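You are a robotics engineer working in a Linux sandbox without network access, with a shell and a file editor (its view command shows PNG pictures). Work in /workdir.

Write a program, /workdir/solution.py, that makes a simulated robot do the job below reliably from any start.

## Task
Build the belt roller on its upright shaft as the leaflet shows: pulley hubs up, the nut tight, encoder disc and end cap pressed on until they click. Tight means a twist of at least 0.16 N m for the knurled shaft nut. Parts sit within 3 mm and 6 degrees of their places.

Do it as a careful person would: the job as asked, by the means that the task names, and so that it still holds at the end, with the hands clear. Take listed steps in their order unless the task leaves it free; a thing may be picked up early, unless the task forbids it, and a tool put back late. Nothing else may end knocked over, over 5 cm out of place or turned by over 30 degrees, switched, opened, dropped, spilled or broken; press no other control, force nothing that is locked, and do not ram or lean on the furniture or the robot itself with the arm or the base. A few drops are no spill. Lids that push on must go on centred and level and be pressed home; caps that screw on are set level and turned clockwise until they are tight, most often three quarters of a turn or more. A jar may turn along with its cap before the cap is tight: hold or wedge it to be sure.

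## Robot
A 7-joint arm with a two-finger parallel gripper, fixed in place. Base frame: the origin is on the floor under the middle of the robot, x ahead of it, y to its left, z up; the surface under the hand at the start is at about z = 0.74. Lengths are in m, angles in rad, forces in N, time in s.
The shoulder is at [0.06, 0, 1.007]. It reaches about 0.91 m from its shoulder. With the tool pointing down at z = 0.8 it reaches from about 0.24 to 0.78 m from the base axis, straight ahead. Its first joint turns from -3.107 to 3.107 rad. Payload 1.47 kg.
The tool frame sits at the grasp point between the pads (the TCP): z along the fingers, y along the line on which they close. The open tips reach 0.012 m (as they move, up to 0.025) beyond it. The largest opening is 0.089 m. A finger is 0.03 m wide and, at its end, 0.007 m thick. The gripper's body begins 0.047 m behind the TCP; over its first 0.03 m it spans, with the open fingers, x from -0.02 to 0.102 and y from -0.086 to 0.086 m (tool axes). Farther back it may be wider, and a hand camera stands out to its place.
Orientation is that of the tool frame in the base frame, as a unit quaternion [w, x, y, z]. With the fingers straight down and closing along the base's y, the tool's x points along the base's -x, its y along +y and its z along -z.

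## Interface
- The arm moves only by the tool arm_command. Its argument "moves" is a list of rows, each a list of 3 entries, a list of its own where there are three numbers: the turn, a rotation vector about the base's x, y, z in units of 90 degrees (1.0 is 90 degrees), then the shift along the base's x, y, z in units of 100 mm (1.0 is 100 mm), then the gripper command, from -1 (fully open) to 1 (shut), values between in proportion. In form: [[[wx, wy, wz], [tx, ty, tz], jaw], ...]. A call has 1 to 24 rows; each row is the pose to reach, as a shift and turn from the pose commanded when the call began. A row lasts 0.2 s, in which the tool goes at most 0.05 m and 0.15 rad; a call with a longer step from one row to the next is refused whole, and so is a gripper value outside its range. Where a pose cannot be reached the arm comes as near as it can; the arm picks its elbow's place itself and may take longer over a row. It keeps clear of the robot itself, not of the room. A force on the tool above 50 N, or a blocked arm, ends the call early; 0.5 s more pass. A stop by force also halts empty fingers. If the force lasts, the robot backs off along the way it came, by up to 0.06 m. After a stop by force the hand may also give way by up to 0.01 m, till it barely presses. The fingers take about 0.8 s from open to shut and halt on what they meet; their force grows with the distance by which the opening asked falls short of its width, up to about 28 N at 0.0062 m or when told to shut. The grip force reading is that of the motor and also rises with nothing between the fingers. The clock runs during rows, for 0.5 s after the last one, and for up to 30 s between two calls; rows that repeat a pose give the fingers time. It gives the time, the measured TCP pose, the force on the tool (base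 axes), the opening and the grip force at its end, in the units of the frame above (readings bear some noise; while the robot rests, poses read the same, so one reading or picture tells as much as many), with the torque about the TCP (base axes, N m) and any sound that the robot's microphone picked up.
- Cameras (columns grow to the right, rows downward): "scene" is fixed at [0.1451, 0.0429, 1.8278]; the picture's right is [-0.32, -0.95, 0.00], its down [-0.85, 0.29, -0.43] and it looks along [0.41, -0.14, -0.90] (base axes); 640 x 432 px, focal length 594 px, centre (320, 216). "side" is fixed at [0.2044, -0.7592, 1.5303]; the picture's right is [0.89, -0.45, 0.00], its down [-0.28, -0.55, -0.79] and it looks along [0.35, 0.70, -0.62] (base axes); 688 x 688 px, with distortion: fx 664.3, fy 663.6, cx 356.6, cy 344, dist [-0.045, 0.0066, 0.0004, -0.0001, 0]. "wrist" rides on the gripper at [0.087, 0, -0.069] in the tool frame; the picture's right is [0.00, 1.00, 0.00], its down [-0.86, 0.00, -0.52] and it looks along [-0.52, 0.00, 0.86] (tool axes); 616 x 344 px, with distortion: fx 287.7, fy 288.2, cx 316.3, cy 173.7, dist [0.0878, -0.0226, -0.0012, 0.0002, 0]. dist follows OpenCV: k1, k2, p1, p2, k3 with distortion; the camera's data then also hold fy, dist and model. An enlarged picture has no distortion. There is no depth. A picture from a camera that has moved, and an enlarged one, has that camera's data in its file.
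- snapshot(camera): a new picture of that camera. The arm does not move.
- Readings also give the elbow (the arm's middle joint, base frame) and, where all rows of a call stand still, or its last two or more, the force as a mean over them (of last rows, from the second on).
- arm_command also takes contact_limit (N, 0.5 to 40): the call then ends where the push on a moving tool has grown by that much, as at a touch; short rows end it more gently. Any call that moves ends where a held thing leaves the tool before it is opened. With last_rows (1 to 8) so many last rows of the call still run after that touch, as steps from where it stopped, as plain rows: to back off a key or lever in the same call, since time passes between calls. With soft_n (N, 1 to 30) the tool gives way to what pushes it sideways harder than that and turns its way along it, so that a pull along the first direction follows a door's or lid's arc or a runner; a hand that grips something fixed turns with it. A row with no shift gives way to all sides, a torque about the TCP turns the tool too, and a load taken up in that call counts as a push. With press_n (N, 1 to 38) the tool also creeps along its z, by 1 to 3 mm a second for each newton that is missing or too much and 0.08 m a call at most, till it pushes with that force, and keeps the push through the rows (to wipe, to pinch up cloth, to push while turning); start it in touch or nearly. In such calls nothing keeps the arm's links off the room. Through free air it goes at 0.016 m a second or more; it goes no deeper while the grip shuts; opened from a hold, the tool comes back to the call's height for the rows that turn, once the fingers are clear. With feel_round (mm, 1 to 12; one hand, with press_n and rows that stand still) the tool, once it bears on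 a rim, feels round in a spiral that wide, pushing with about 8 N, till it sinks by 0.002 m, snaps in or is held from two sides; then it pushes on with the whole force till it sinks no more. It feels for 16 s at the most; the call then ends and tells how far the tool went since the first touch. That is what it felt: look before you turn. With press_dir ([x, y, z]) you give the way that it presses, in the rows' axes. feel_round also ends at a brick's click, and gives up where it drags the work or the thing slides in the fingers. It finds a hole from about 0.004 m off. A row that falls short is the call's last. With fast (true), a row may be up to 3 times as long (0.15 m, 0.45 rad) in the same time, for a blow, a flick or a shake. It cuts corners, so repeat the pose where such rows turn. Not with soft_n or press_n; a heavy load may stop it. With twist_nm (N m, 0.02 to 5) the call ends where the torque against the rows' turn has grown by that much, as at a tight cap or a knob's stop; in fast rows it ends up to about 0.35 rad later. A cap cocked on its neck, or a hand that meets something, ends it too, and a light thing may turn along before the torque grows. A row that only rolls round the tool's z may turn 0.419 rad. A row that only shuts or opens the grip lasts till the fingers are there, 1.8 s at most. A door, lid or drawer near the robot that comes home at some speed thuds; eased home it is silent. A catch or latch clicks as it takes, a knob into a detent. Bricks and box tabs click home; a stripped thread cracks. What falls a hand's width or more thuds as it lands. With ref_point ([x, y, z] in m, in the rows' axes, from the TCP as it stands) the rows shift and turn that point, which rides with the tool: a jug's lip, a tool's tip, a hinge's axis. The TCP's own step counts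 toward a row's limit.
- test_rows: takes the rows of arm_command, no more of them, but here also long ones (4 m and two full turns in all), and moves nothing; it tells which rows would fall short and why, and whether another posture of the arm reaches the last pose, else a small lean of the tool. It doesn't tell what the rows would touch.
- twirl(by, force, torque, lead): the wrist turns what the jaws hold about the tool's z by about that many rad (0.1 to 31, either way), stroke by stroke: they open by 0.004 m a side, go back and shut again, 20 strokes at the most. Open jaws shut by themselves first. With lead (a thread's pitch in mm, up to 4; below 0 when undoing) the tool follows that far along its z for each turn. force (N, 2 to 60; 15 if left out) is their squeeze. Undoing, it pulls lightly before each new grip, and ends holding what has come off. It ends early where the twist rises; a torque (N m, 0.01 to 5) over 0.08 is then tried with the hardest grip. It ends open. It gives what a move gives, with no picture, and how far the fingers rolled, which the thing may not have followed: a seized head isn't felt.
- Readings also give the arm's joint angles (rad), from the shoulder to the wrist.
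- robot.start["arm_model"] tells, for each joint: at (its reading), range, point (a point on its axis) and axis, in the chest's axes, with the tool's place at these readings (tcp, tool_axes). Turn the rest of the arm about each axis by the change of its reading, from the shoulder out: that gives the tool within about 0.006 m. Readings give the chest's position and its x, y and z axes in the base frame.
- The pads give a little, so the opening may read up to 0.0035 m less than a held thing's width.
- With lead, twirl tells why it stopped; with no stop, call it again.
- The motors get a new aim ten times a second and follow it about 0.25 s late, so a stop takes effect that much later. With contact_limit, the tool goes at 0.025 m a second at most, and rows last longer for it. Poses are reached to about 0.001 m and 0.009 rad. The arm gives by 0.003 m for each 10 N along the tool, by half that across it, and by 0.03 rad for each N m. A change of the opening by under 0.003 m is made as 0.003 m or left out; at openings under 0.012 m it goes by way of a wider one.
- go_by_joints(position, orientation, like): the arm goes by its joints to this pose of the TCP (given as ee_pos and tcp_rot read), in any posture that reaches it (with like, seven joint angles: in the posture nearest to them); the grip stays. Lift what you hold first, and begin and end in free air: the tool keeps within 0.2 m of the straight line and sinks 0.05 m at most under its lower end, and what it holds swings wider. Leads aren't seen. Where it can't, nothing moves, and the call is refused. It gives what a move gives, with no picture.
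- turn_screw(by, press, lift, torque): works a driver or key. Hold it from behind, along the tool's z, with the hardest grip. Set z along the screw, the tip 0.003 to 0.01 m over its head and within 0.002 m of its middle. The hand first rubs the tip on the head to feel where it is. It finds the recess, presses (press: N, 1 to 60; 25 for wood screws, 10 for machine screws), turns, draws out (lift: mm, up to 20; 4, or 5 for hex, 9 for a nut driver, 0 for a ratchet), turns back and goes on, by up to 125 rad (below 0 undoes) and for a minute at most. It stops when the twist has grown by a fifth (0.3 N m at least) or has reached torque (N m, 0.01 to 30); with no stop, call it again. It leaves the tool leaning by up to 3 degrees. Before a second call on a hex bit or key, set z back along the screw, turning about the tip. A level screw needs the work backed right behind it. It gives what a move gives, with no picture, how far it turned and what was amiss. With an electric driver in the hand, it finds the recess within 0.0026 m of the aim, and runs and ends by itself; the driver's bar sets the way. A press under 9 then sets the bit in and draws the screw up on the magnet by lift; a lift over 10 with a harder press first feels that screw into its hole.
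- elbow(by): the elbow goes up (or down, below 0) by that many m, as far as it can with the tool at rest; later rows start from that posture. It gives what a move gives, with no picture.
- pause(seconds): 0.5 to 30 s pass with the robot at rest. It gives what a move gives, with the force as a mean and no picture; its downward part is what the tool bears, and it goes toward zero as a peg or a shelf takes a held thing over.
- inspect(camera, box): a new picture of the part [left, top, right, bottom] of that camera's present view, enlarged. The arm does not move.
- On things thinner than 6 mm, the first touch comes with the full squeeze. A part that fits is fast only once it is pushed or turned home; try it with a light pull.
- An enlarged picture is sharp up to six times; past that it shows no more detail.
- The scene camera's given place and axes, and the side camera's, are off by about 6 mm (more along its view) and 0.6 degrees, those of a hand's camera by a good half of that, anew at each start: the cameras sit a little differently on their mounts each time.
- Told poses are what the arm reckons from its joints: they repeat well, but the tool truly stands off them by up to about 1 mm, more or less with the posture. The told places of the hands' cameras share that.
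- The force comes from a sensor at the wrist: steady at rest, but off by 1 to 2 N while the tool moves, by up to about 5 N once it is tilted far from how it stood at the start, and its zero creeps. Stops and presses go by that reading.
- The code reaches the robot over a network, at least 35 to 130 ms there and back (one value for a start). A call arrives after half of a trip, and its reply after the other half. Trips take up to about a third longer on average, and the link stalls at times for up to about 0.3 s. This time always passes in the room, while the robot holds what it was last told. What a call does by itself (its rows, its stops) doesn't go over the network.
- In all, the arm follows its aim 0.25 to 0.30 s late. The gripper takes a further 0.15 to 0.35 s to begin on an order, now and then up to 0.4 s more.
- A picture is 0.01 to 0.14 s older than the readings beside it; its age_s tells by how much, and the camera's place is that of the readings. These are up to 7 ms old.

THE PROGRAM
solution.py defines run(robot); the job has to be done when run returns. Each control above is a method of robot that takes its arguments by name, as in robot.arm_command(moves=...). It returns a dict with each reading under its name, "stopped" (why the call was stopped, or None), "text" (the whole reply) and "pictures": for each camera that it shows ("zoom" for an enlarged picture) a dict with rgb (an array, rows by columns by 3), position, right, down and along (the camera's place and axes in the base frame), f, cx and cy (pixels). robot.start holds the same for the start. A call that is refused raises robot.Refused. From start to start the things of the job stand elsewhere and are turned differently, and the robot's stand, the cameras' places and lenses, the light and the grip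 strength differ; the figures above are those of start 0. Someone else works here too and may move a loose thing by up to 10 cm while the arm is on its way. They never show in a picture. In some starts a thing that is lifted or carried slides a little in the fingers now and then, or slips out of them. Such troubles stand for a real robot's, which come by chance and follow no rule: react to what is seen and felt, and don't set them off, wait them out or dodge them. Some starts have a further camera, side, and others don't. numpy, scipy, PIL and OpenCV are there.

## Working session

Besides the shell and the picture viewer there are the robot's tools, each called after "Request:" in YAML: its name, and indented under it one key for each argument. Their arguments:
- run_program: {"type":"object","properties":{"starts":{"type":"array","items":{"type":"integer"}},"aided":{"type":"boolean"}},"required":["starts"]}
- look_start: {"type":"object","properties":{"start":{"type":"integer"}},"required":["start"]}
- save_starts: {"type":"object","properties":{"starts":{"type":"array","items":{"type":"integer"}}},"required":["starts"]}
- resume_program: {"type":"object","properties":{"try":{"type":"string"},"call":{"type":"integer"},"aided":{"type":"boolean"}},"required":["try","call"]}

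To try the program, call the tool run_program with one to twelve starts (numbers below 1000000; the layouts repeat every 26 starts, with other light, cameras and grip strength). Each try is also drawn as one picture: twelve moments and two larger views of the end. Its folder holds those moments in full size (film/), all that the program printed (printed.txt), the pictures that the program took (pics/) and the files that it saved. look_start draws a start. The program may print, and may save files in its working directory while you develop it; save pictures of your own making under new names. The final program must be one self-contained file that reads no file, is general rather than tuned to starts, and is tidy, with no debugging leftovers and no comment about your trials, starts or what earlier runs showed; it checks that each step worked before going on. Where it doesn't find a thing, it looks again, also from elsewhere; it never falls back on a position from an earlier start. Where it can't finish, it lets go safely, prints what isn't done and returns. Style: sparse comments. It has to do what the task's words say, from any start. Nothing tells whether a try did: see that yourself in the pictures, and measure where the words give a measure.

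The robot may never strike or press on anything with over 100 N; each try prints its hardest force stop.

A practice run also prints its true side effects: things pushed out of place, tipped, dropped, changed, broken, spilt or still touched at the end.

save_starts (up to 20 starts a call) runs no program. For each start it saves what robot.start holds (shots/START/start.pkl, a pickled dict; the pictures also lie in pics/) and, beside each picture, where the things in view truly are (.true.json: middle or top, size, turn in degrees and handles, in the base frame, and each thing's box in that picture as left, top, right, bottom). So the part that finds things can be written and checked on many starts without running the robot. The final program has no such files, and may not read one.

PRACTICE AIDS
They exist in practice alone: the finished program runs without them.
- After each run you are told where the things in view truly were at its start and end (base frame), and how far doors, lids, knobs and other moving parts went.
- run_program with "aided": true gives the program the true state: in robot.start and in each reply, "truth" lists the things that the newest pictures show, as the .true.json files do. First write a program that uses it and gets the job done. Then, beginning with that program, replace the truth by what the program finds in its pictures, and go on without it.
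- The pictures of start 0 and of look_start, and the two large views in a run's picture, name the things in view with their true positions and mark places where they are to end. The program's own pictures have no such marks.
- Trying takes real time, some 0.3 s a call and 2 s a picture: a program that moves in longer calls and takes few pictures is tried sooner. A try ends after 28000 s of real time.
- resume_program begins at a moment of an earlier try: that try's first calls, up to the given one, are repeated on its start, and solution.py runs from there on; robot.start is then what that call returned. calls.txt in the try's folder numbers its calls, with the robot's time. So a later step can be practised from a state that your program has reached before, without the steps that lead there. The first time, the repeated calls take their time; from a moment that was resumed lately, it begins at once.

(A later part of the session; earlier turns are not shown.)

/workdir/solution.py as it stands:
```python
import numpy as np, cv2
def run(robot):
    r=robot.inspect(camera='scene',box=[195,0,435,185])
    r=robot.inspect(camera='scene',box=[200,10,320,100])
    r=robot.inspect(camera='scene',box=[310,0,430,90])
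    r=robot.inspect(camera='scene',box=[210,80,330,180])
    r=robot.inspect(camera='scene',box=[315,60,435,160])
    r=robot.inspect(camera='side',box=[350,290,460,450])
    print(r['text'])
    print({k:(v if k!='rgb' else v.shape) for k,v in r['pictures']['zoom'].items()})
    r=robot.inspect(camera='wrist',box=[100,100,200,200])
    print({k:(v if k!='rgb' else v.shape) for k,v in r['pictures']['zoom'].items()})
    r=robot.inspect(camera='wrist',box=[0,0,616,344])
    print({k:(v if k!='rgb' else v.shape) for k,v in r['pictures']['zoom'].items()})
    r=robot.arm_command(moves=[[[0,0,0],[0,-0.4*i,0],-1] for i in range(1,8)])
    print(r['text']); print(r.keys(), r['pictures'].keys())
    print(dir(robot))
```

Request:
run_program:
  starts: [0]

```text
start 0: the program ran to its end; ended at 4 s after 9 calls; force stops 0; side effects: none; picture: runs/003_start0/film.png
truly, at the start (base frame, m): ball bearing middle [0.472, -0.226, 0.744], turned -63.0 degrees; short spacer middle [0.518, 0.016, 0.745], turned 128.0 degrees; belt pulley middle [0.59, 0.228, 0.748], turned 149.0 degrees; belt pulley middle [0.446, -0.007, 0.748], turned -28.0 degrees; belt pulley middle [0.714, 0.053, 0.756], turned 46.0 degrees; long spacer middle [0.628, -0.422, 0.751], turned 159.0 degrees; belt pulley middle [0.564, 0.159, 0.748], turned -158.0 degrees; belt pulley middle [0.534, -0.124, 0.748], turned 177.0 degrees; belt pulley middle [0.397, 0.097, 0.748], turned -39.0 degrees; short spacer middle [0.733, -0.019, 0.745], turned 19.0 degrees; ball bearing middle [0.426, -0.104, 0.744], turned -44.0 degrees; knurled shaft nut middle [0.723, -0.129, 0.746], turned 4.0 degrees; encoder disc middle [0.515, 0.075, 0.746], turned -103.0 degrees; shaft end cap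 middle [0.571, 0.051, 0.747], turned -111.0 degrees
truly, at the end (base frame, m): ball bearing middle [0.472, -0.226, 0.744], turned -63.0 degrees; short spacer middle [0.518, 0.016, 0.745], turned 128.0 degrees; belt pulley middle [0.59, 0.228, 0.748], turned 149.0 degrees; belt pulley middle [0.446, -0.007, 0.748], turned -28.0 degrees; belt pulley middle [0.714, 0.053, 0.756], turned 46.0 degrees; long spacer middle [0.628, -0.422, 0.751], turned 159.0 degrees; belt pulley middle [0.564, 0.159, 0.748], turned -158.0 degrees; belt pulley middle [0.534, -0.124, 0.748], turned 177.0 degrees; belt pulley middle [0.397, 0.097, 0.748], turned -39.0 degrees; short spacer middle [0.733, -0.019, 0.745], turned 19.0 degrees; ball bearing middle [0.426, -0.104, 0.744], turned -44.0 degrees; knurled shaft nut middle [0.723, -0.129, 0.746], turned 4.0 degrees; encoder disc middle [0.515, 0.075, 0.746], turned -103.0 degrees; shaft end cap middle [0.571, 0.051, 0.747], turned -111.0 degrees
4.29 times; it has an f, cx and cy of its own
{'position': array([ 0.2044, -0.7592,  1.5303]), 'right': array([ 0.8949, -0.4462,  0.    ]), 'down': array([-0.2752, -0.5518, -0.7873]), 'along': array([ 0.3513,  0.7045, -0.6166]), 'f': 2847.6, 'cx': 136.0, 'cy': 232.1, 'age_s': 0.08, 'rgb': (688, 688, 3)}
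{'position': array([0.2629, 0.2653, 1.2994]), 'right': array([-1.e-04,  1.e+00, -3.e-04]), 'down': array([8.558e-01, 2.000e-04, 5.174e-01]), 'along': array([ 5.174e-01, -1.000e-04, -8.558e-01]), 'f': 1016.2, 'cx': 877.1, 'cy': 254.6, 'age_s': 0.087, 'rgb': (346, 616, 3)}
{'position': array([0.2629, 0.2653, 1.2994]), 'right': array([-1.e-04,  1.e+00, -3.e-04]), 'down': array([8.558e-01, 2.000e-04, 5.174e-01]), 'along': array([ 5.174e-01, -1.000e-04, -8.558e-01]), 'f': 298.1, 'cx': 310.2, 'cy': 174.4, 'age_s': 0.083, 'rgb': (346, 616, 3)}
t: 3.5
ee_pos: [0.3504, -0.0148, 1.2306]
tcp_rot: [0.0, 0.0, 1.0, 0.001]
wrist_force: [-0.3, -0.1, -0.2]
moment: [0.03, -0.04, 0.0]
opening: 0.0888
grasp_force: 0.1
joint angles: [0.571, -0.517, -0.36, 1.696, -0.185, 1.929, -2.951]
elbow: [-0.016, -0.071, 1.2861]
joints allow a turn about the tool's z of: [6.283, -1.222]
chest position: [0.0, -0.0, 1.007]
chest axes: [[1.0, -0.0001, 0.0], [0.0001, 1.0, 0.0], [0.0, 0.0, 1.0]]
dict_keys(['stopped', 'text', 't', 'ee_pos', 'tcp_rot', 'wrist_force', 'moment', 'opening', 'grasp_force', 'joint angles', 'elbow', "joints allow a turn about the tool's z of", 'chest position', 'chest axes', 'pictures']) dict_keys([])
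['Refused', '__class__', '__delattr__', '__dict__', '__dir__', '__doc__', '__eq__', '__firstlineno__', '__format__', '__ge__', '__getattr__', '__getattribute__', '__getstate__', '__gt__', '__hash__', '__init__', '__init_subclass__', '__le__', '__lt__', '__module__', '__ne__', '__new__', '__reduce__', '__reduce_ex__', '__repr__', '__setattr__', '__sizeof__', '__static_attributes__', '__str__', '__subclasshook__', '__weakref__', '_answer', '_n', 'start']
```

```bash
cd /workdir; ls -R runs/003_start0; cat runs/003_start0/calls.txt
```

```text
runs/003_start0:
calls.txt
film
film.png
pics
printed.txt
solution.py

runs/003_start0/film:
00_0s.png
01_0s.png
02_0s.png
03_0s.png
04_0s.png
05_0s.png
06_4s.png
07_4s.png
08_4s.png
09_4s.png
10_4s.png
11_4s.png

runs/003_start0/pics:
000_scene.json
000_scene.png
000_side.json
000_side.png
000_wrist.json
000_wrist.png
001_zoom.json
001_zoom.png
002_zoom.json
002_zoom.png
003_zoom.json
003_zoom.png
004_zoom.json
004_zoom.png
005_zoom.json
005_zoom.png
006_zoom.json
006_zoom.png
007_zoom.json
007_zoom.png
008_zoom.json
008_zoom.png
1 0.1 s inspect
2 0.4 s inspect
3 0.5 s inspect
4 0.7 s inspect
5 0.9 s inspect
6 1.0 s inspect
7 1.1 s inspect
8 1.3 s inspect
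9 3.5 s arm_command
```

View /workdir/runs/003_start0/film.png

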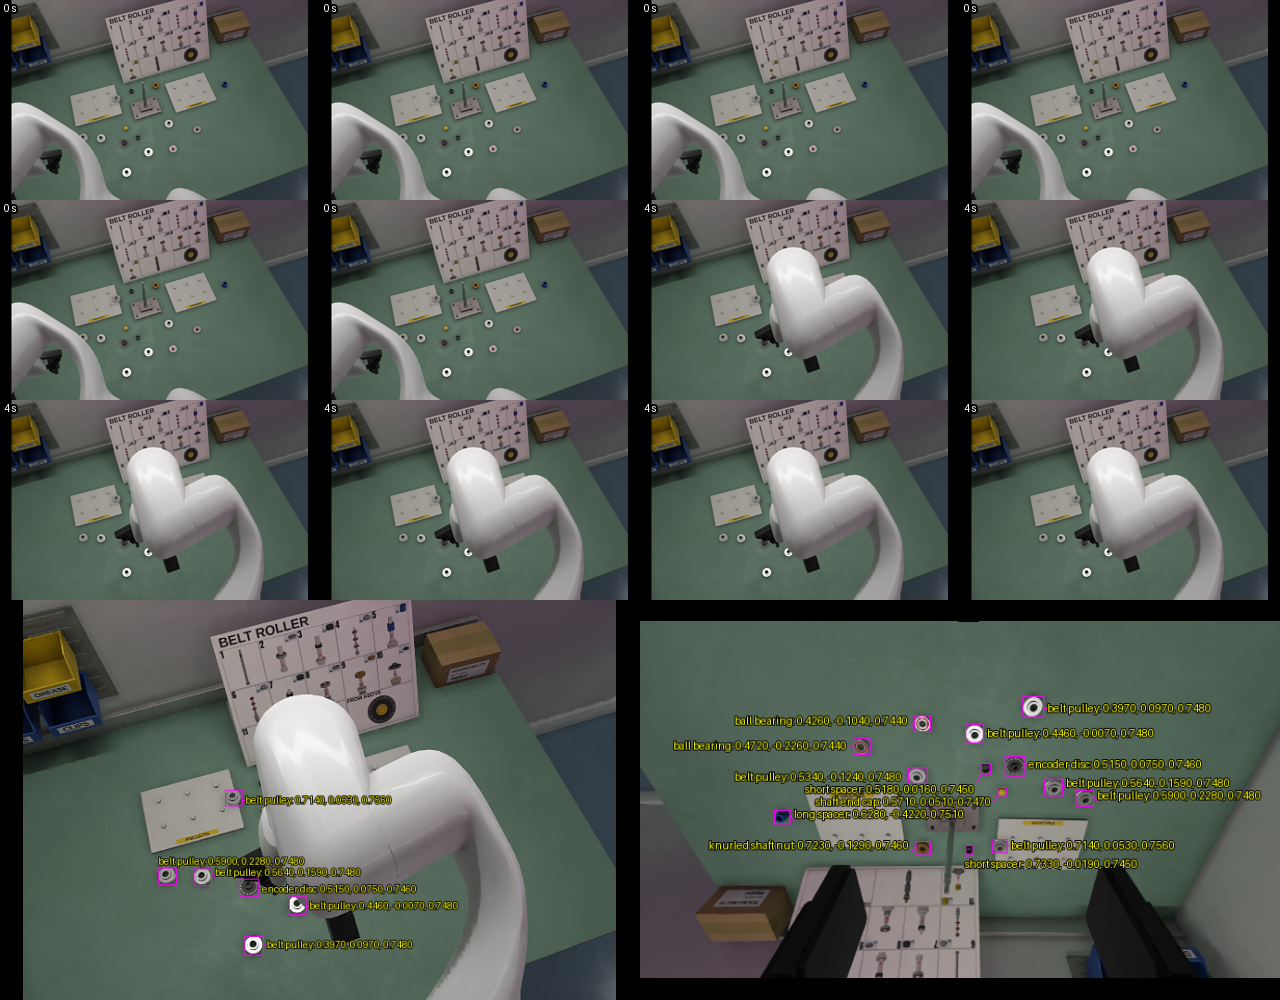

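```bash
cd /workdir/runs/003_start0/pics; python3 -c "
import cv2,numpy as np
a=[cv2.imread(f'00{i}_zoom.png') for i in (2,3,4,5)]
cv2.imwrite('/workdir/w/a.png',np.vstack([np.hstack(a[:2]),np.hstack(a[2:])]))"
```

```text
(no output)
```

View /workdir/w/a.png

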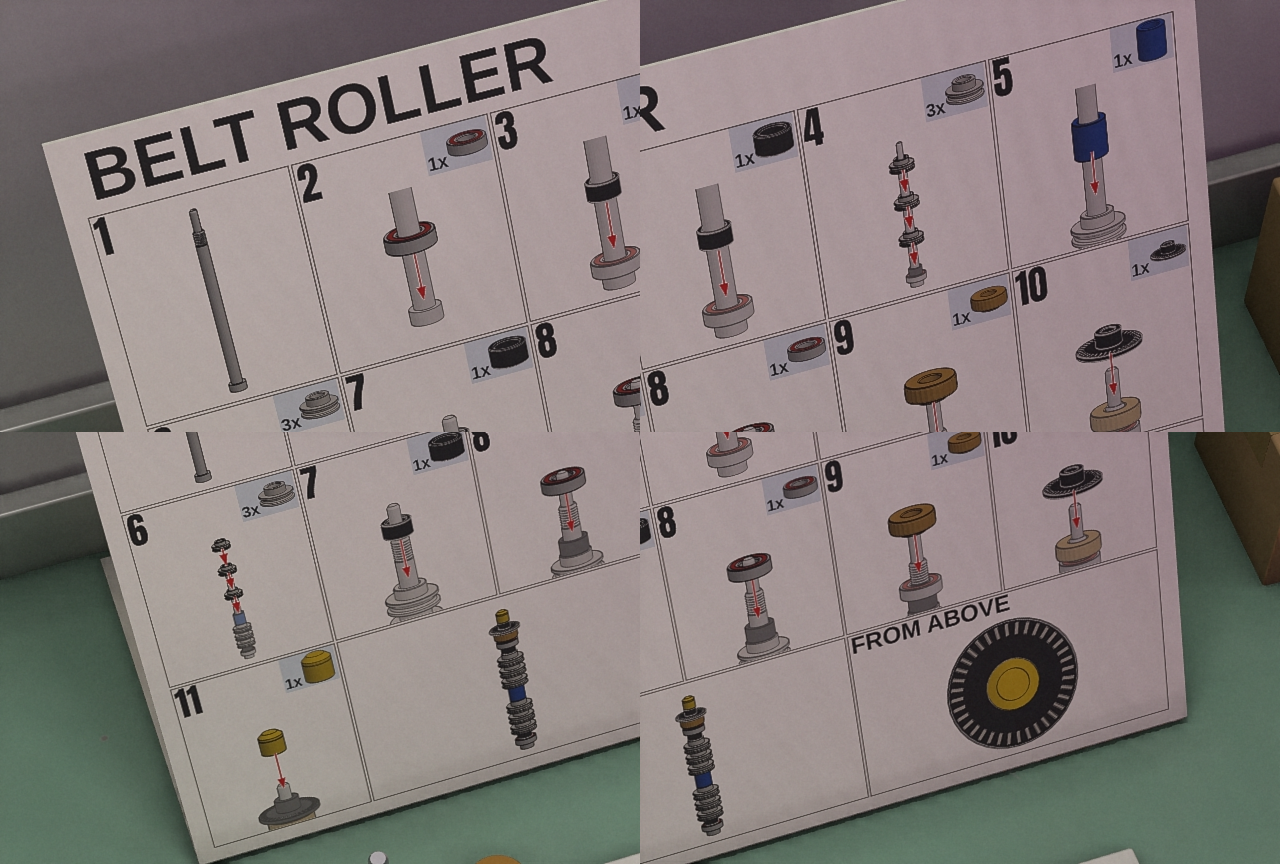

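View /workdir/runs/003_start0/pics/006_zoom.png

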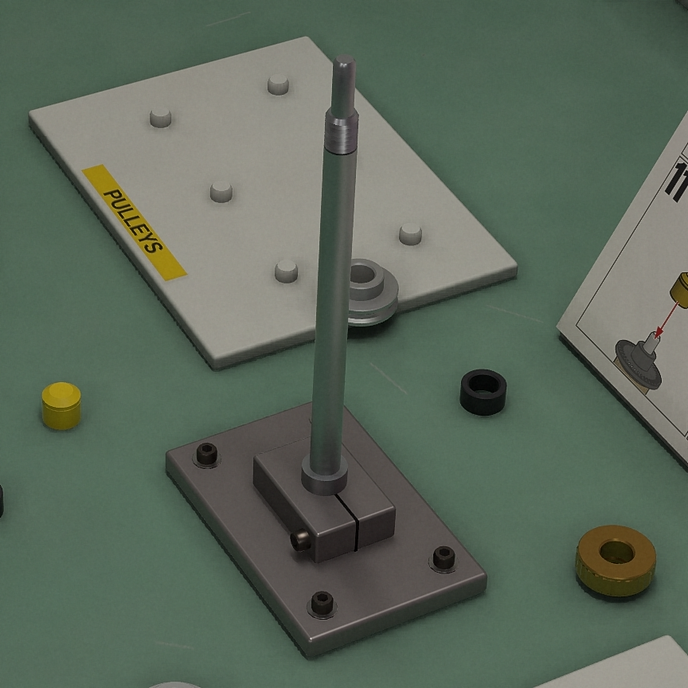

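```bash
cd /workdir; cat > w/lib0.py <<'E'
import numpy as np, cv2, pickle, json
from scipy.spatial.transform import Rotation as Rot
np.set_printoptions(precision=4,suppress=True,linewidth=160)
def rv(v): return Rot.from_rotvec(v).as_matrix()
def quat2R(q): return Rot.from_quat([q[1],q[2],q[3],q[0]]).as_matrix()
def R2quat(R):
    q=Rot.from_matrix(R).as_quat(); return [float(q[3]),float(q[0]),float(q[1]),float(q[2])]
def tool(yaw,tilt=0):
    # yaw: heading of tool x (camera side); tilt>0: fingers lean toward the camera side (camera up)
    return rv([0,0,np.radians(yaw)])@rv([0,-np.radians(tilt),0])@np.diag([1.,-1,-1])
def proj(pic,P):
    d=np.asarray(P,float)-pic['position']
    z=d@pic['along']; x=d@pic['right']/z; y=d@pic['down']/z
    if 'dist' in pic:
        k1,k2,p1,p2,k3=pic['dist']; r2=x*x+y*y; s=1+k1*r2+k2*r2**2
        x,y=x*s+2*p1*x*y+p2*(r2+2*x*x),y*s+p1*(r2+2*y*y)+2*p2*x*y
    return np.stack([pic['cx']+pic['f']*x,pic['cy']+pic.get('fy',pic['f'])*y],-1)
class Arm:
    def __init__(s,robot):
        s.r=robot; s.take(robot.start); s.p=s.mp.copy(); s.R=s.mR.copy(); s.jaw=-1; s.cams=dict(robot.start.get('pictures',{})); s.log=[]
    def take(s,r):
        s.last=r; s.mp=np.array(r['ee_pos']); s.mR=quat2R(r['tcp_rot']); s.F=np.array(r['wrist_force'])
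    def show(s,tag=''):
        r=s.last
        extra=[l for l in r['text'].split('\n') if not l.startswith(('t:','ee_pos','tcp_rot','wrist_force','moment','opening','grasp_force','joint angles','elbow','chest','joints allow','truth'))]
        print(tag,'t',r['t'],'p',s.mp,'dp',(s.mp-s.p)*1e3,'dR',Rot.from_matrix(s.mR@s.R.T).as_rotvec(degrees=True).round(2),'F',s.F,'M',r['moment'],'op',r['opening'],r['grasp_force'],r['stopped'],extra)
    def move(s,p=None,R=None,jaw=None,step=0.045,turn=0.14,hold=0,**kw):
        p=s.p.copy() if p is None else np.array(p,float); R=s.R if R is None else R
        if jaw is not None: s.jaw=jaw
        w=Rot.from_matrix(R@s.R.T).as_rotvec(); d=p-s.p
        n=int(max(1,np.ceil(np.linalg.norm(d)/step),np.ceil(np.linalg.norm(w)/turn)))
        fr=[(i+1)/n for i in range(n)]+[1.]*hold
        f0=0;p0=s.p.copy();R0=s.R.copy()
        while fr:
            c,fr=fr[:24],fr[24:]
            rows=[[list(map(float,w*(f-f0)/(np.pi/2))),list(map(float,d*(f-f0)*10)),float(s.jaw)] for f in c]
            r=s.r.arm_command(moves=rows,**kw); s.take(r); f0=c[-1]
            s.p=p0+d*f0; s.R=rv(w*f0)@R0
            if r['stopped'] or 'press_n' in kw or 'soft_n' in kw:
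                s.p=s.mp.copy(); s.R=s.mR.copy()
                if r['stopped']: break
        return r
    def joints(s,p,R,like=None):
        kw={} if like is None else {'like':list(like)}
        r=s.r.go_by_joints(position=list(map(float,p)),orientation=R2quat(R),**kw); s.take(r); s.p=np.array(p,float); s.R=R; return r
    def snap(s,cam):
        r=s.r.snapshot(camera=cam); s.cams[cam]=r['pictures'][cam]; s.truth=r.get('truth'); return s.cams[cam]
    def zoom(s,cam,P,half):
        c=s.cams[cam]
        if cam=='wrist':
            c=dict(c); c['position']=s.mp+s.mR@[0.0877,0,-0.0693]; c['right']=s.mR@[0,1,0]; c['down']=s.mR@[-0.8558,0,-0.5174]; c['along']=s.mR@[-0.5174,0,0.8558]
        u,v=proj(c,P); h=half*c['f']/((np.array(P)-c['position'])@c['along'])
        H,W=c['rgb'].shape[:2]
        box=[int(max(0,u-h)),int(max(0,v-h)),int(min(W,u+h)),int(min(H,v+h))]
        r=s.r.inspect(camera=cam,box=box); s.truth=r.get('truth')
        pic=r['pictures']['zoom']; pic['tcp']=(s.mp.copy(),s.mR.copy()); s.log.append(pic)
        return pic
def jaw_for(w): return float(np.clip(1-2*w/0.0888,-1,1))
E
cat > w/e1.py <<'E'
def run(robot):
    a=Arm(robot)
    print(robot.start.keys())
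    a.joints([0.45,-0.05,1.0],tool(0)); a.show()
    print(a.last['joint angles'])
    for yaw in (-26.5,63.5):
      for w in (0.0888,0.04,0.0):
        a.move([0.40,-0.35,1.0],tool(yaw),jaw_for(w),hold=5); a.show()
        a.zoom('side',a.mp+[0,0,0.09],0.15)
    for w in (0.0888,0.06,0.04,0.02,0.0):
        a.move(jaw=jaw_for(w)); a.show()
        a.snap('wrist')
    a.move(jaw=-1)
    print(a.truth)
    T=json.loads('''[[0.472,-0.226,0.744],[0.518,0.016,0.745],[0.446,-0.007,0.748],[0.628,-0.422,0.751],[0.515,0.075,0.746],[0.571,0.051,0.747]]''')
    for P in T:
        P=np.array(P)
        a.move([a.p[0],a.p[1],1.0])
        a.move([P[0]-0.0,P[1],1.0],tool(-90))
        a.move(P+[0,0,0.07],hold=2); a.show()
        a.zoom('wrist',P,0.028)
    pickle.dump(a.log,open('log.pkl','wb'))
E
cat w/lib0.py w/e1.py > solution.py
```

```text
(no output)
```

Request:
run_program:
  starts: [0]
  aided: true

```text
start 0: the program ran to its end; ended at 69 s after 48 calls; force stops 0; side effects: none; picture: runs/004_start0/film.png
truly, at the start (base frame, m): ball bearing middle [0.472, -0.226, 0.744], turned -63.0 degrees; short spacer middle [0.518, 0.016, 0.745], turned 128.0 degrees; belt pulley middle [0.59, 0.228, 0.748], turned 149.0 degrees; belt pulley middle [0.446, -0.007, 0.748], turned -28.0 degrees; belt pulley middle [0.714, 0.053, 0.756], turned 46.0 degrees; long spacer middle [0.628, -0.422, 0.751], turned 159.0 degrees; belt pulley middle [0.564, 0.159, 0.748], turned -158.0 degrees; belt pulley middle [0.534, -0.124, 0.748], turned 177.0 degrees; belt pulley middle [0.397, 0.097, 0.748], turned -39.0 degrees; short spacer middle [0.733, -0.019, 0.745], turned 19.0 degrees; ball bearing middle [0.426, -0.104, 0.744], turned -44.0 degrees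; knurled shaft nut middle [0.723, -0.129, 0.746], turned 4.0 degrees; encoder disc middle [0.515, 0.075, 0.746], turned -103.0 degrees; shaft end cap middle [0.571, 0.051, 0.747], turned -111.0 degrees
truly, at the end (base frame, m): ball bearing middle [0.472, -0.226, 0.744], turned -63.0 degrees; short spacer middle [0.518, 0.016, 0.745], turned 128.0 degrees; belt pulley middle [0.59, 0.228, 0.748], turned 149.0 degrees; belt pulley middle [0.446, -0.007, 0.748], turned -28.0 degrees; belt pulley middle [0.714, 0.053, 0.756], turned 46.0 degrees; long spacer middle [0.628, -0.422, 0.751], turned 159.0 degrees; belt pulley middle [0.564, 0.159, 0.748], turned -158.0 degrees; belt pulley middle [0.534, -0.124, 0.748], turned 177.0 degrees; belt pulley middle [0.397, 0.097, 0.748], turned -39.0 degrees; short spacer middle [0.733, -0.019, 0.745], turned 19.0 degrees; ball bearing middle [0.426, -0.104, 0.744], turned -44.0 degrees; knurled shaft nut middle [0.723, -0.129, 0.746], turned 4.0 degrees; encoder disc middle [0.515, 0.075, 0.746], turned -103.0 degrees; shaft end cap middle [0.571, 0.051, 0.747], turned -111.0 degrees; pulley board middle [0.719, 0.146, 0.747], turned -92.0 degrees; spacer board middle [0.645, -0.265, 0.747], turned -90.0 degrees
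top_z': [0.748, 0.764]}, {'name': 'long spacer', 'centre': [0.628, -0.422, 0.751], 'size': [0.021, 0.021, 0.022], 'yaw': 159.0, 'tilt': 0, 'foot_top_z': [0.74, 0.762]}, {'name': 'belt pulley', 'centre': [0.564, 0.159, 0.748], 'size': [0.034, 0.034, 0.016], 'yaw': -158.0, 'tilt': 0, 'foot_top_z': [0.74, 0.756]}, {'name': 'belt pulley', 'centre': [0.534, -0.124, 0.748], 'size': [0.034, 0.034, 0.016], 'yaw': 177.0, 'tilt': 0, 'foot_top_z': [0.74, 0.756]}, {'name': 'belt pulley', 'centre': [0.397, 0.097, 0.748], 'size': [0.034, 0.034, 0.016], 'yaw': -39.0, 'tilt': 0, 'foot_top_z': [0.74, 0.756]}, {'name': 'short spacer', 'centre': [0.733, -0.019, 0.745], 'size': [0.019, 0.019, 0.01], 'yaw': 19.0, 'tilt': 0, 'foot_top_z': [0.74, 0.75]}, {'name': 'ball bearing', 'centre': [0.426, -0.104, 0.744], 'size': [0.028, 0.028, 0.008], 'yaw': -44.0, 'tilt': 0, 'foot_top_z': [0.74, 0.748]}, {'name': 'knurled shaft nut', 'centre': [0.723, -0.129, 0.746], 'size': [0.03, 0.03, 0.013], 'yaw': 4.0, 'tilt': 0, 'foot_top_z': [0.74, 0.753]}, {'name': 'encoder disc', 'centre': [0.515, 0.075, 0.746], 'size': [0.04, 0.04, 0.012], 'yaw': -103.0, 'tilt': 0, 'foot_top_z': [0.74, 0.752]}, {'name': 'shaft end cap', 'centre': [0.571, 0.051, 0.747], 'size': [0.016, 0.016, 0.015], 'yaw': -111.0, 'tilt': 0, 'foot_top_z': [0.74, 0.755]}, {'name': 'spacer board', 'centre': [0.645, -0.265, 0.747], 'size': [0.19, 0.15, 0.014], 'yaw': -90.0, 'tilt': 0, 'foot_top_z': [0.74, 0.754]}]
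 t 39.0 p [ 0.4721 -0.2258  0.814 ] dp [ 0.1  0.2 -0. ] dR [0.   0.   0.16] F [ 0.1 -0.3  0.1] M [0.05, 0.02, 0.01] op 0.0888 0.1 None ['mean force: [0.41, -0.59, -0.37]']
 t 44.7 p [0.518  0.0162 0.8145] dp [ 0.   0.2 -0.5] dR [0.   0.   0.16] F [-0.2 -0.5  0.2] M [0.07, -0.03, 0.0] op 0.0888 0.0 None ['mean force: [-0.15, -0.6, -0.65]']
 t 49.9 p [ 0.446  -0.007   0.8184] dp [0.  0.  0.4] dR [0.   0.   0.16] F [ 0.2 -0.7  0. ] M [0.1, 0.03, 0.01] op 0.0888 0.0 None ['mean force: [0.44, -0.74, -0.4]']
 t 56.7 p [ 0.6129 -0.3932  0.8197] dp [-15.1  28.8  -1.3] dR [-0.24 -0.24 -0.  ] F [ 0.3 -0.6  0.3] M [0.09, 0.05, 0.01] op 0.0888 0.1 None ['mean force: [0.44, -0.6, -0.51]']
 t 63.7 p [0.5005 0.1044 0.815 ] dp [-14.5  29.4  -1. ] dR [-0.24 -0.24 -0.  ] F [-0.1 -0.8  0.1] M [0.12, -0.02, 0.01] op 0.0888 0.0 None ['mean force: [0.09, -0.65, -0.43]']
 t 68.7 p [0.556  0.0796 0.8156] dp [-15.   28.6  -1.4] dR [-0.24 -0.08 -0.  ] F [-0.2  0.  -0.2] M [0.0, -0.02, 0.0] op 0.0888 0.1 None ['mean force: [0.27, -0.44, -0.45]']
```

```bash
cd /workdir; cat > w/tile.py <<'E'
import sys,cv2,numpy as np
# tile.py out cols width files...
out,cols,w=sys.argv[1],int(sys.argv[2]),int(sys.argv[3])
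ims=[cv2.imread(f) for f in sys.argv[4:]]
ims=[cv2.resize(i,(w,int(i.shape[0]*w/i.shape[1])),interpolation=cv2.INTER_AREA if w<i.shape[1] else cv2.INTER_CUBIC) for i in ims]
h=max(i.shape[0] for i in ims)
ims=[cv2.copyMakeBorder(i,0,h-i.shape[0],0,0,0) for i in ims]
while len(ims)%cols: ims.append(np.zeros_like(ims[0]))
cv2.imwrite(out,np.vstack([np.hstack(ims[i:i+cols]) for i in range(0,len(ims),cols)]))
E
cd runs/004_start0; ls . pics | tr '\n' ' '; cut -c1-250 printed.txt | head -16; cd pics; python3 /workdir/w/tile.py /workdir/w/a.png 3 560 00[1-6]_zoom.png;  python3 /workdir/w/tile.py /workdir/w/b.png 3 616 0*_wrist.png 01[2-7]_zoom.png
```

```text
.: calls.txt film film.png log.pkl pics printed.txt solution.py  pics: 000_scene.json 000_scene.png 000_side.json 000_side.png 000_wrist.json 000_wrist.png 004_zoom.json 004_zoom.png 006_zoom.json 006_zoom.png 009_zoom.json 009_zoom.png 011_zoom.json 011_zoom.png 014_zoom.json 014_zoom.png 016_zoom.json 016_zoom.png 018_wrist.json 018_wrist.png 021_wrist.json 021_wrist.png 023_wrist.json 023_wrist.png 025_wrist.json 025_wrist.png 027_wrist.json 027_wrist.png 034_zoom.json 034_zoom.png 039_zoom.json 039_zoom.png 044_zoom.json 044_zoom.png 049_zoom.json 049_zoom.png 054_zoom.json 054_zoom.png 059_zoom.json 059_zoom.png dict_keys(['stopped', 'text', 't', 'ee_pos', 'tcp_rot', 'wrist_force', 'moment', 'opening', 'grasp_force', 'joint angles', 'elbow', 'chest position', 'chest axes', 'truth', 'pictures', 'arm_model'])
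 t 3.2 p [ 0.4502 -0.0501  1.0003] dp [ 0.2 -0.1  0.3] dR [0.   0.   0.11] F [ 0.1 -0.3  0. ] M [0.05, 0.0, 0.01] op 0.0888 0.1 None []
[-0.862, -0.353, 0.649, 2.224, 0.225, 1.213, -0.325]
 t 6.3 p [ 0.4001 -0.3503  1.    ] dp [ 0.1 -0.3  0. ] dR [-0.03 -0.11  0.01] F [ 0.  -0.4 -0.1] M [0.06, 0.01, 0.01] op 0.0888 0.0 None ['mean force: [-0.1, -0.59, -0.06]']
 t 9.1 p [ 0.4001 -0.3503  1.    ] dp [ 0.1 -0.3  0. ] dR [-0.03 -0.11  0.01] F [ 0.  -0.2 -0.2] M [0.03, 0.0, 0.0] op 0.0404 0.1 None ['mean force: [-0.08, -0.23, -0.16]']
 t 11.8 p [ 0.4001 -0.3503  1.    ] dp [ 0.1 -0.3  0. ] dR [-0.03 -0.11  0.01] F [ 0.2 -0.3 -0.2] M [0.06, 0.02, 0.0] op 0.0 20.3 None ['mean force: [-0.03, -0.21, -0.19]']
 t 16.0 p [ 0.4    -0.3503  1.    ] dp [ 0.  -0.3  0. ] dR [ 0.12 -0.19  0.  ] F [ 0.  -0.6 -0.1] M [0.09, 0.0, 0.0] op 0.0888 0.0 None ['mean force: [-0.05, -0.52, -0.13]']
 t 18.6 p [ 0.4    -0.3503  1.0001] dp [ 0.  -0.3  0.1] dR [ 0.12 -0.19  0.  ] F [ 0.1 -0.6 -0.1] M [0.09, 0.01, 0.0] op 0.0404 0.0 None ['mean force: [-0.07, -0.61, -0.15]']
 t 21.3 p [ 0.4    -0.3503  1.0001] dp [ 0.  -0.3  0.1] dR [ 0.12 -0.19  0.  ] F [ 0.1 -0.6 -0.2] M [0.1, 0.01, 0.01] op 0.0 20.0 None ['mean force: [-0.06, -0.63, -0.17]']
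 t 23.3 p [ 0.4    -0.3503  1.0001] dp [ 0.  -0.3  0.1] dR [ 0.12 -0.19  0.  ] F [ 0.  -0.6  0. ] M [0.09, 0.0, 0.01] op 0.0888 0.1 None ['mean force: [-0.03, -0.62, -0.14]']
 t 24.7 p [ 0.4    -0.3503  1.    ] dp [ 0.  -0.3  0. ] dR [ 0.12 -0.19  0.  ] F [-0.2 -0.5  0.1] M [0.08, -0.04, 0.01] op 0.0596 0.0 None ['mean force: [-0.04, -0.63, -0.07]']
 t 26.2 p [ 0.4    -0.3503  1.0001] dp [ 0.  -0.3  0.1] dR [ 0.12 -0.19  0.  ] F [ 0.1 -0.7  0. ] M [0.11, 0.01, 0.01] op 0.0396 0.0 None ['mean force: [-0.02, -0.64, -0.1]']
 t 27.8 p [ 0.4    -0.3503  1.0001] dp [ 0.  -0.3  0.1] dR [ 0.12 -0.19  0.  ] F [ 0.2 -0.6 -0.1] M [0.09, 0.02, 0.0] op 0.0196 0.1 None ['mean force: [0.0, -0.63, -0.1]']
 t 29.2 p [ 0.4    -0.3503  1.0001] dp [ 0.  -0.3  0.1] dR [ 0.12 -0.19  0.  ] F [ 0.1 -0.6 -0.1] M [0.1, 0.0, 0.0] op 0.0 22.8 None ['mean force: [0.0, -0.62, -0.06]']
[{'name': 'ball bearing', 'centre': [0.472, -0.226, 0.744], 'size': [0.028, 0.028, 0.008], 'yaw': -63.0, 'tilt': 0, 'foot_top_z': [0.74, 0.748]}, {'name': 'short spacer', 'centre': [0.518, 0.016, 0.745], 'size': [0.019, 0.019, 0.01], 'yaw': 128.0, 't
 t 39.0 p [ 0.4721 -0.2258  0.814 ] dp [ 0.1  0.2 -0. ] dR [0.   0.   0.16] F [ 0.1 -0.3  0.1] M [0.05, 0.02, 0.01] op 0.0888 0.1 None ['mean force: [0.41, -0.59, -0.37]']
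```

View /workdir/w/a.png

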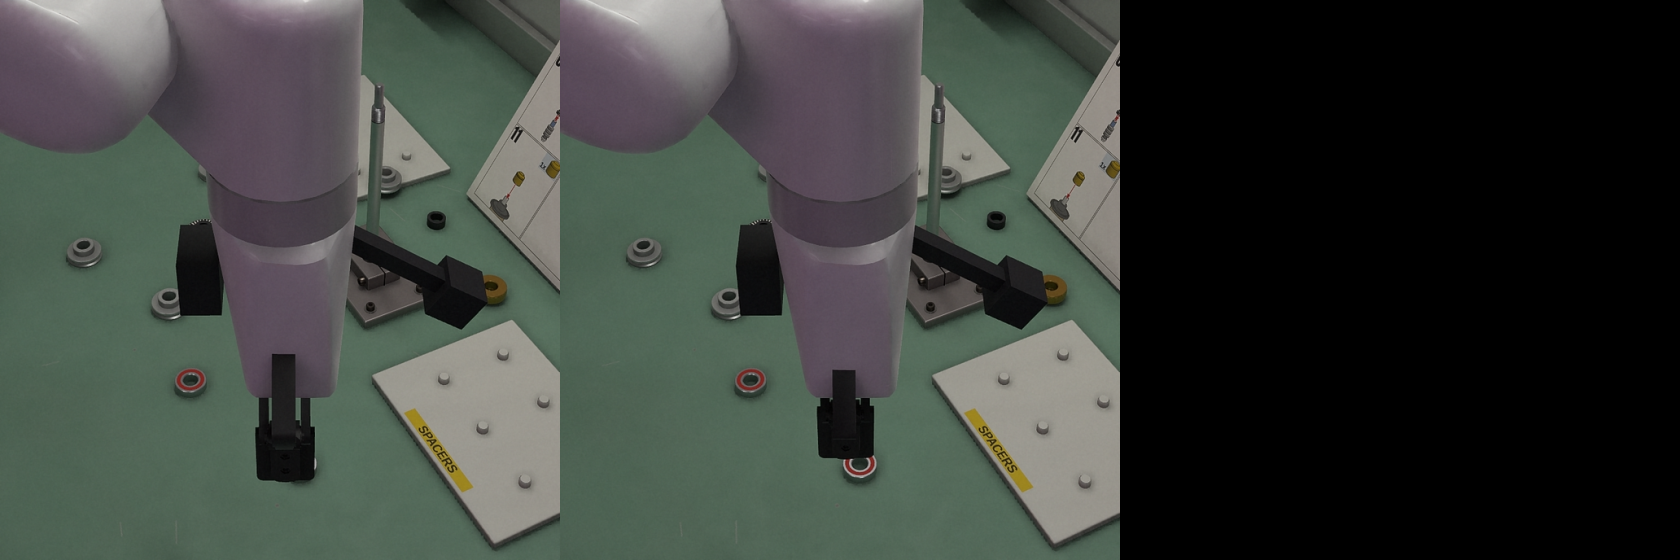

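View /workdir/w/b.png

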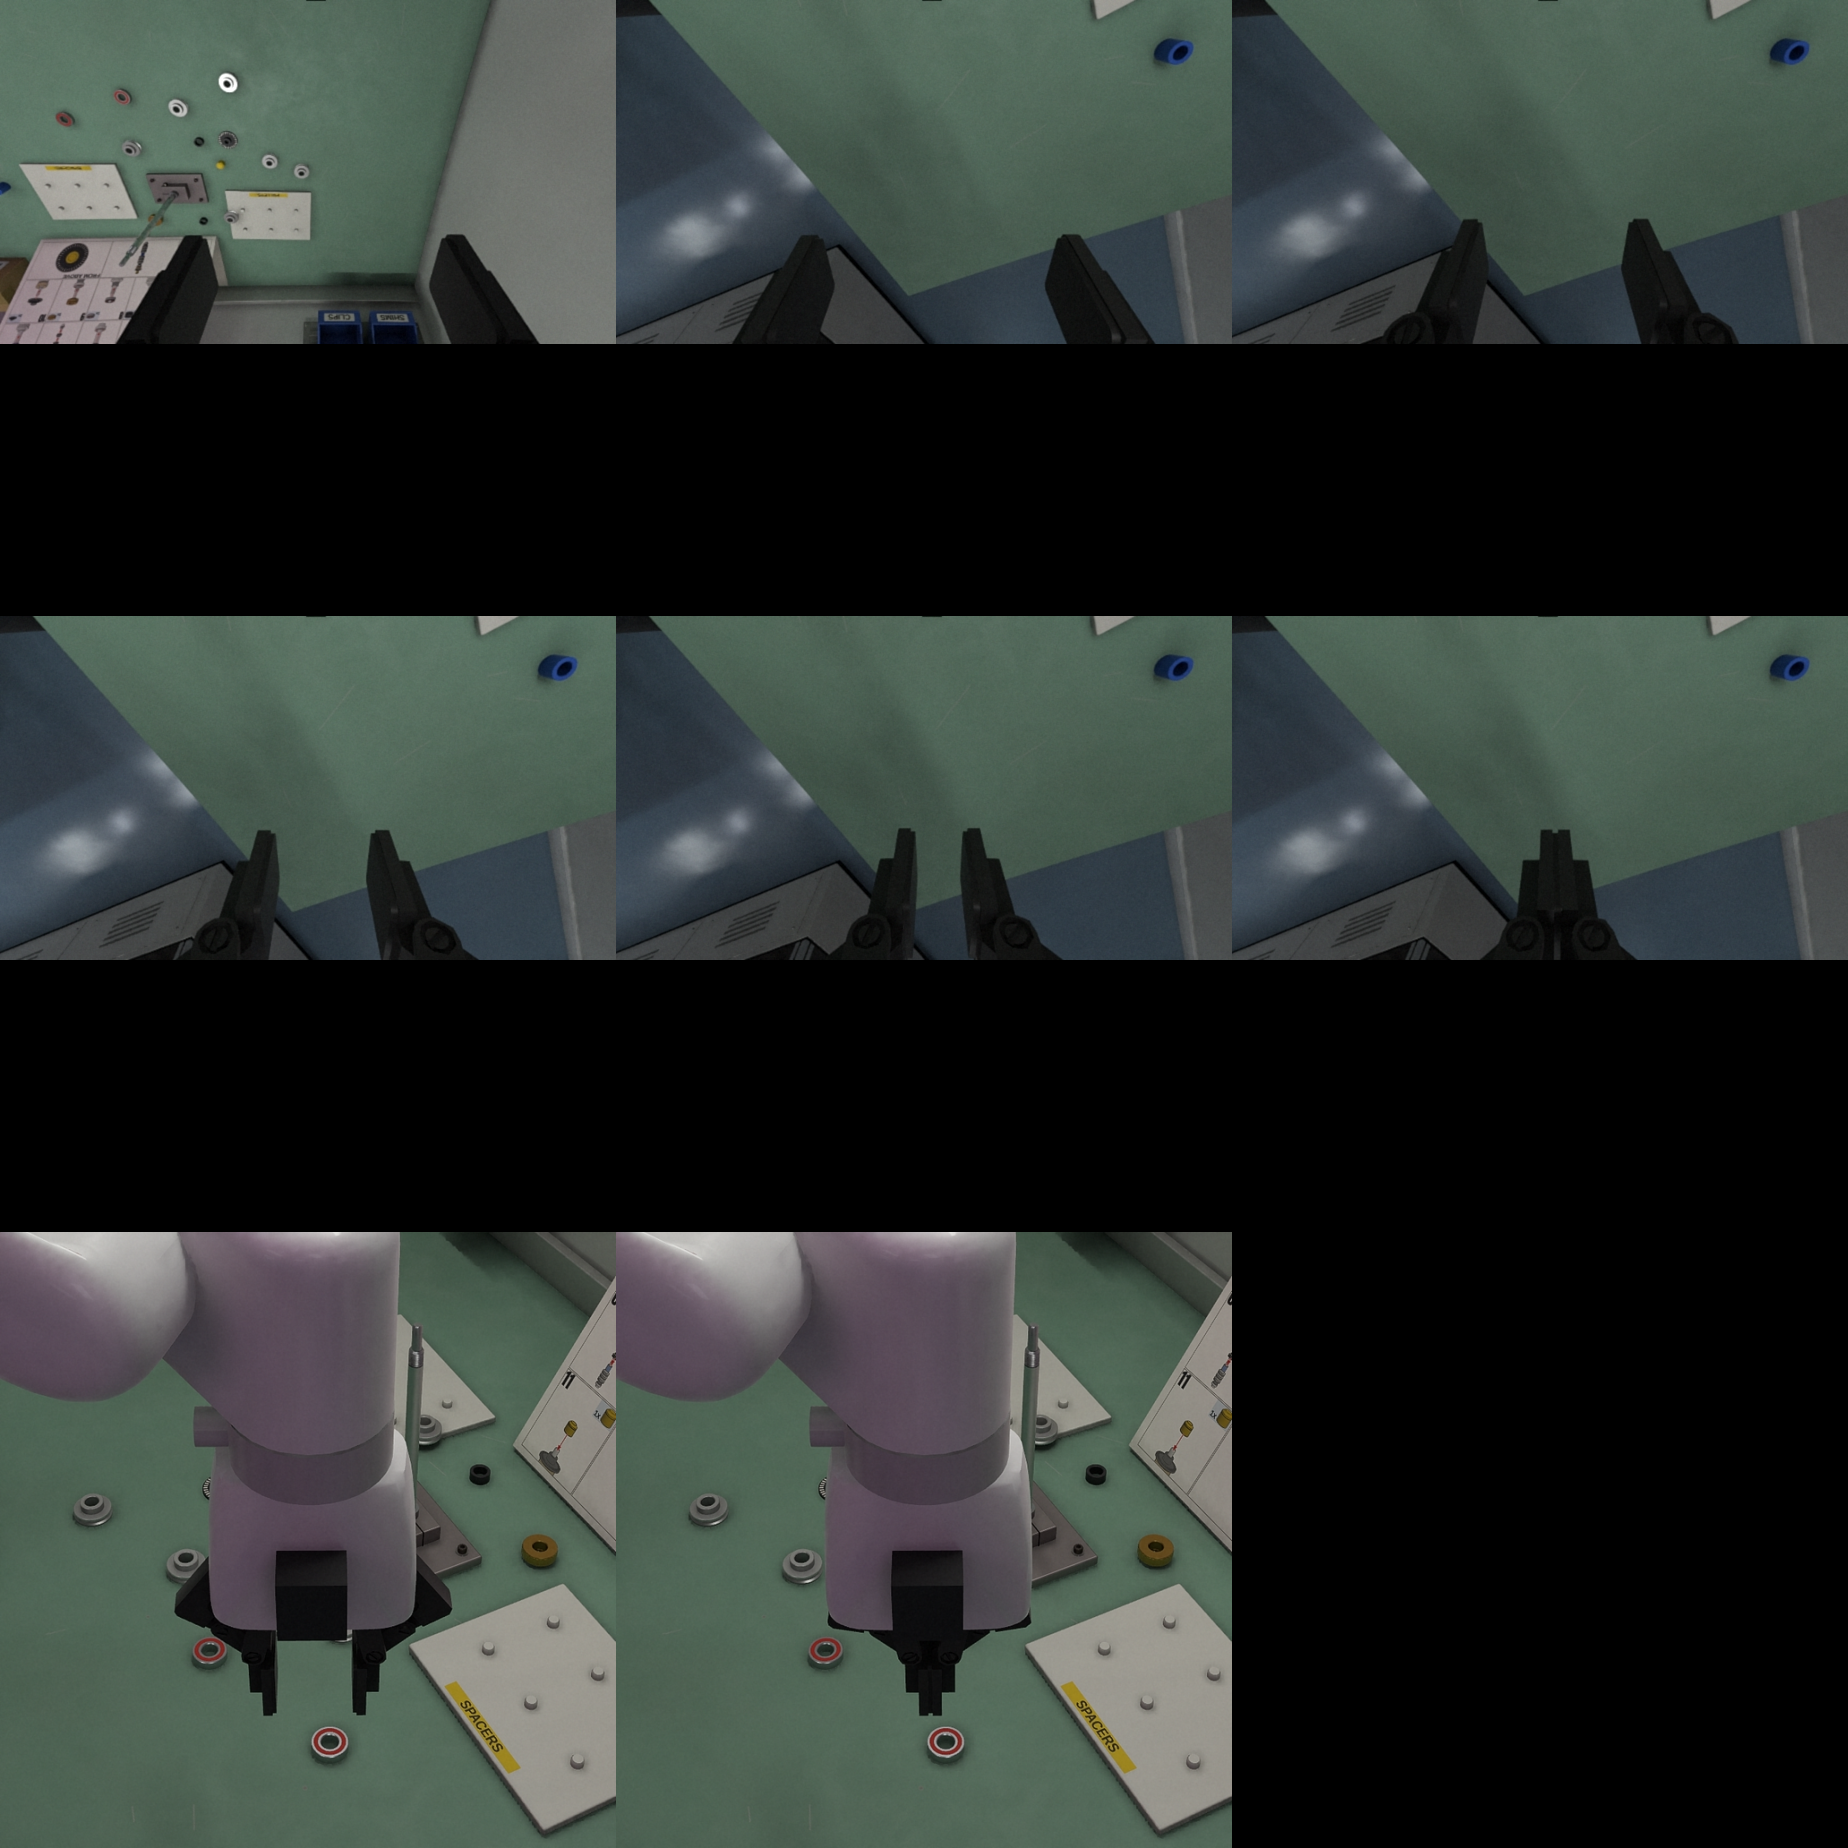

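```bash
cd /workdir/runs/004_start0/pics; python3 /workdir/w/tile.py /workdir/w/b.png 3 616 0[3-5]?_zoom.png; cat 034_zoom.json
```

```text
{"position": [0.4712, -0.3129, 0.883], "right": [-1.0, -0.0019, -0.0], "down": [-0.0017, 0.8562, 0.5167], "along": [-0.0009, 0.5167, -0.8562], "f": 1021.1, "cx": 309.0, "cy": 157.9, "age_s": 0.084}
```

View /workdir/w/b.png

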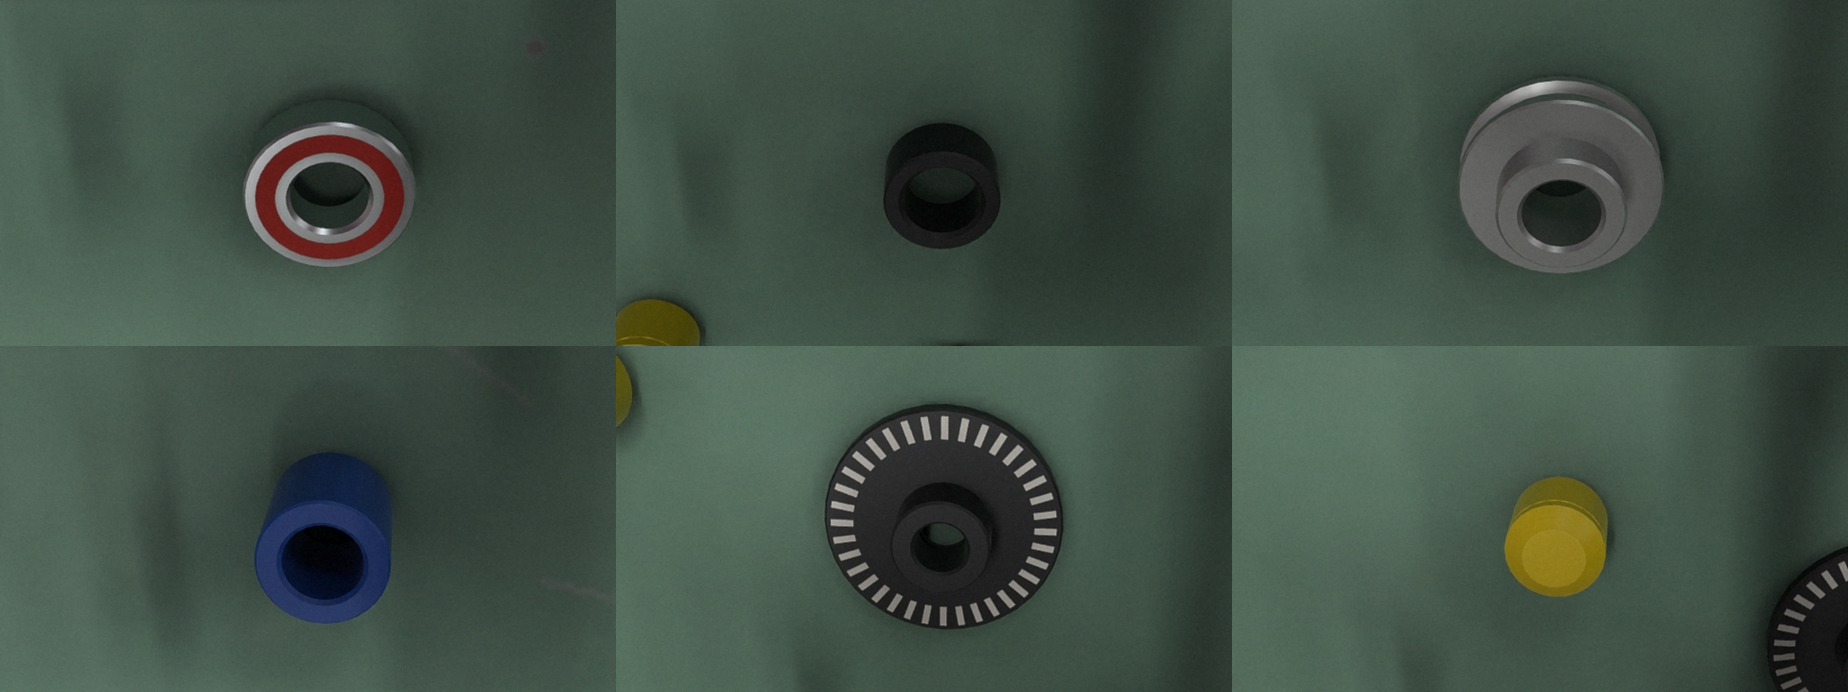

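```bash
cd /workdir; cat > w/t1.py <<'E'
import sys; sys.path.insert(0,'w')
from lib0 import *
def cam(f):
    c=json.load(open(f)); return {k:(np.array(v) if isinstance(v,list) else v) for k,v in c.items()}
def ray(c,u,v):
    d=c['along']+c['right']*(u-c['cx'])/c['f']+c['down']*(v-c['cy'])/c['f']; return c['position'],d/np.linalg.norm(d)
def tri(rs):
    A=sum(np.eye(3)-np.outer(d,d) for o,d in rs); b=sum((np.eye(3)-np.outer(d,d))@o for o,d in rs); return np.linalg.solve(A,b)
if __name__=='__main__':
  a=cam('runs/003_start0/pics/006_zoom.json'); b=cam('start0/pics/000_scene.json')
  print(tri([ray(a,344,60),ray(b,284,180)]),tri([ray(a,325,466),ray(b,289,228)]))
E
python3 w/t1.py
python3 - <<'E'
import re
s=open('/workdir/w/lib0.py').read()
s=s.replace("""        w=Rot.from_matrix(R@s.R.T).as_rotvec(); d=p-s.p
""","""        if np.linalg.norm(s.mp-s.p)>0.003 and not s.loaded: s.p=s.mp.copy(); s.R=s.mR.copy()
        w=Rot.from_matrix(R@s.R.T).as_rotvec(); d=p-s.p
""").replace("s.jaw=-1;","s.jaw=-1; s.loaded=False;")
open('/workdir/w/lib0.py','w').write(s)
E
cat > w/e2.py <<'E'
def view(a,P,yaw,tilt,dist,half,off=0):
    R=tool(yaw,tilt)
    al=R@[-0.5174,0,0.8558]; dn=R@[-0.8558,0,-0.5174]
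    d=al-dn*off; d/=np.linalg.norm(d)
    cam=np.array(P)-d*dist
    p=cam-R@[0.0877,0,-0.0693]
    return p,R
def run(robot):
    a=Arm(robot)
    a.joints([0.45,-0.05,1.0],tool(0)); a.show()
    T={'b':[0.426,-0.104,0.744],'p':[0.446,-0.007,0.748],'d':[0.515,0.075,0.746],'s':[0.518,0.016,0.745],'c':[0.571,0.051,0.747]}
    a.move([0.45,-0.05,1.0],tool(-90))
    for k,P in T.items():
        p,R=view(a,P,-90,-30,0.19,0.03,-0.25)
        p=p
        print(k,p,p+R@[0.102,0,-0.047])
        a.move([p[0],p[1],0.9],R); a.move(p,R,hold=2); a.show()
        a.zoom('wrist',P,0.018)
        a.move([p[0],p[1],0.9],R)
    a.move([0.5,-0.1,1.05],tool(-90))
    S=np.array([0.655,-0.07,0.95])
    for yaw in (-90,90,0):
        p,R=view(a,S,yaw,0,0.2,0.03,0.0)
        a.move(p,R,hold=2);a.show(); a.zoom('wrist',S,0.04)
    a.move([0.5,-0.1,1.05],tool(-90))
    p,R=view(a,S,-90,-45,0.2,0.03,0.0)
    a.move(p+[0,0,0.06],R);a.move(p,R,hold=2);a.show(); a.zoom('wrist',S,0.035); a.zoom('wrist',S-[0,0,0.08],0.11)
    pickle.dump(a.log,open('log.pkl','wb'))
E
cat w/lib0.py w/e2.py > solution.py
```

```text
[ 0.6311 -0.0553  0.96  ] [ 0.6324 -0.0545  0.7657]
```

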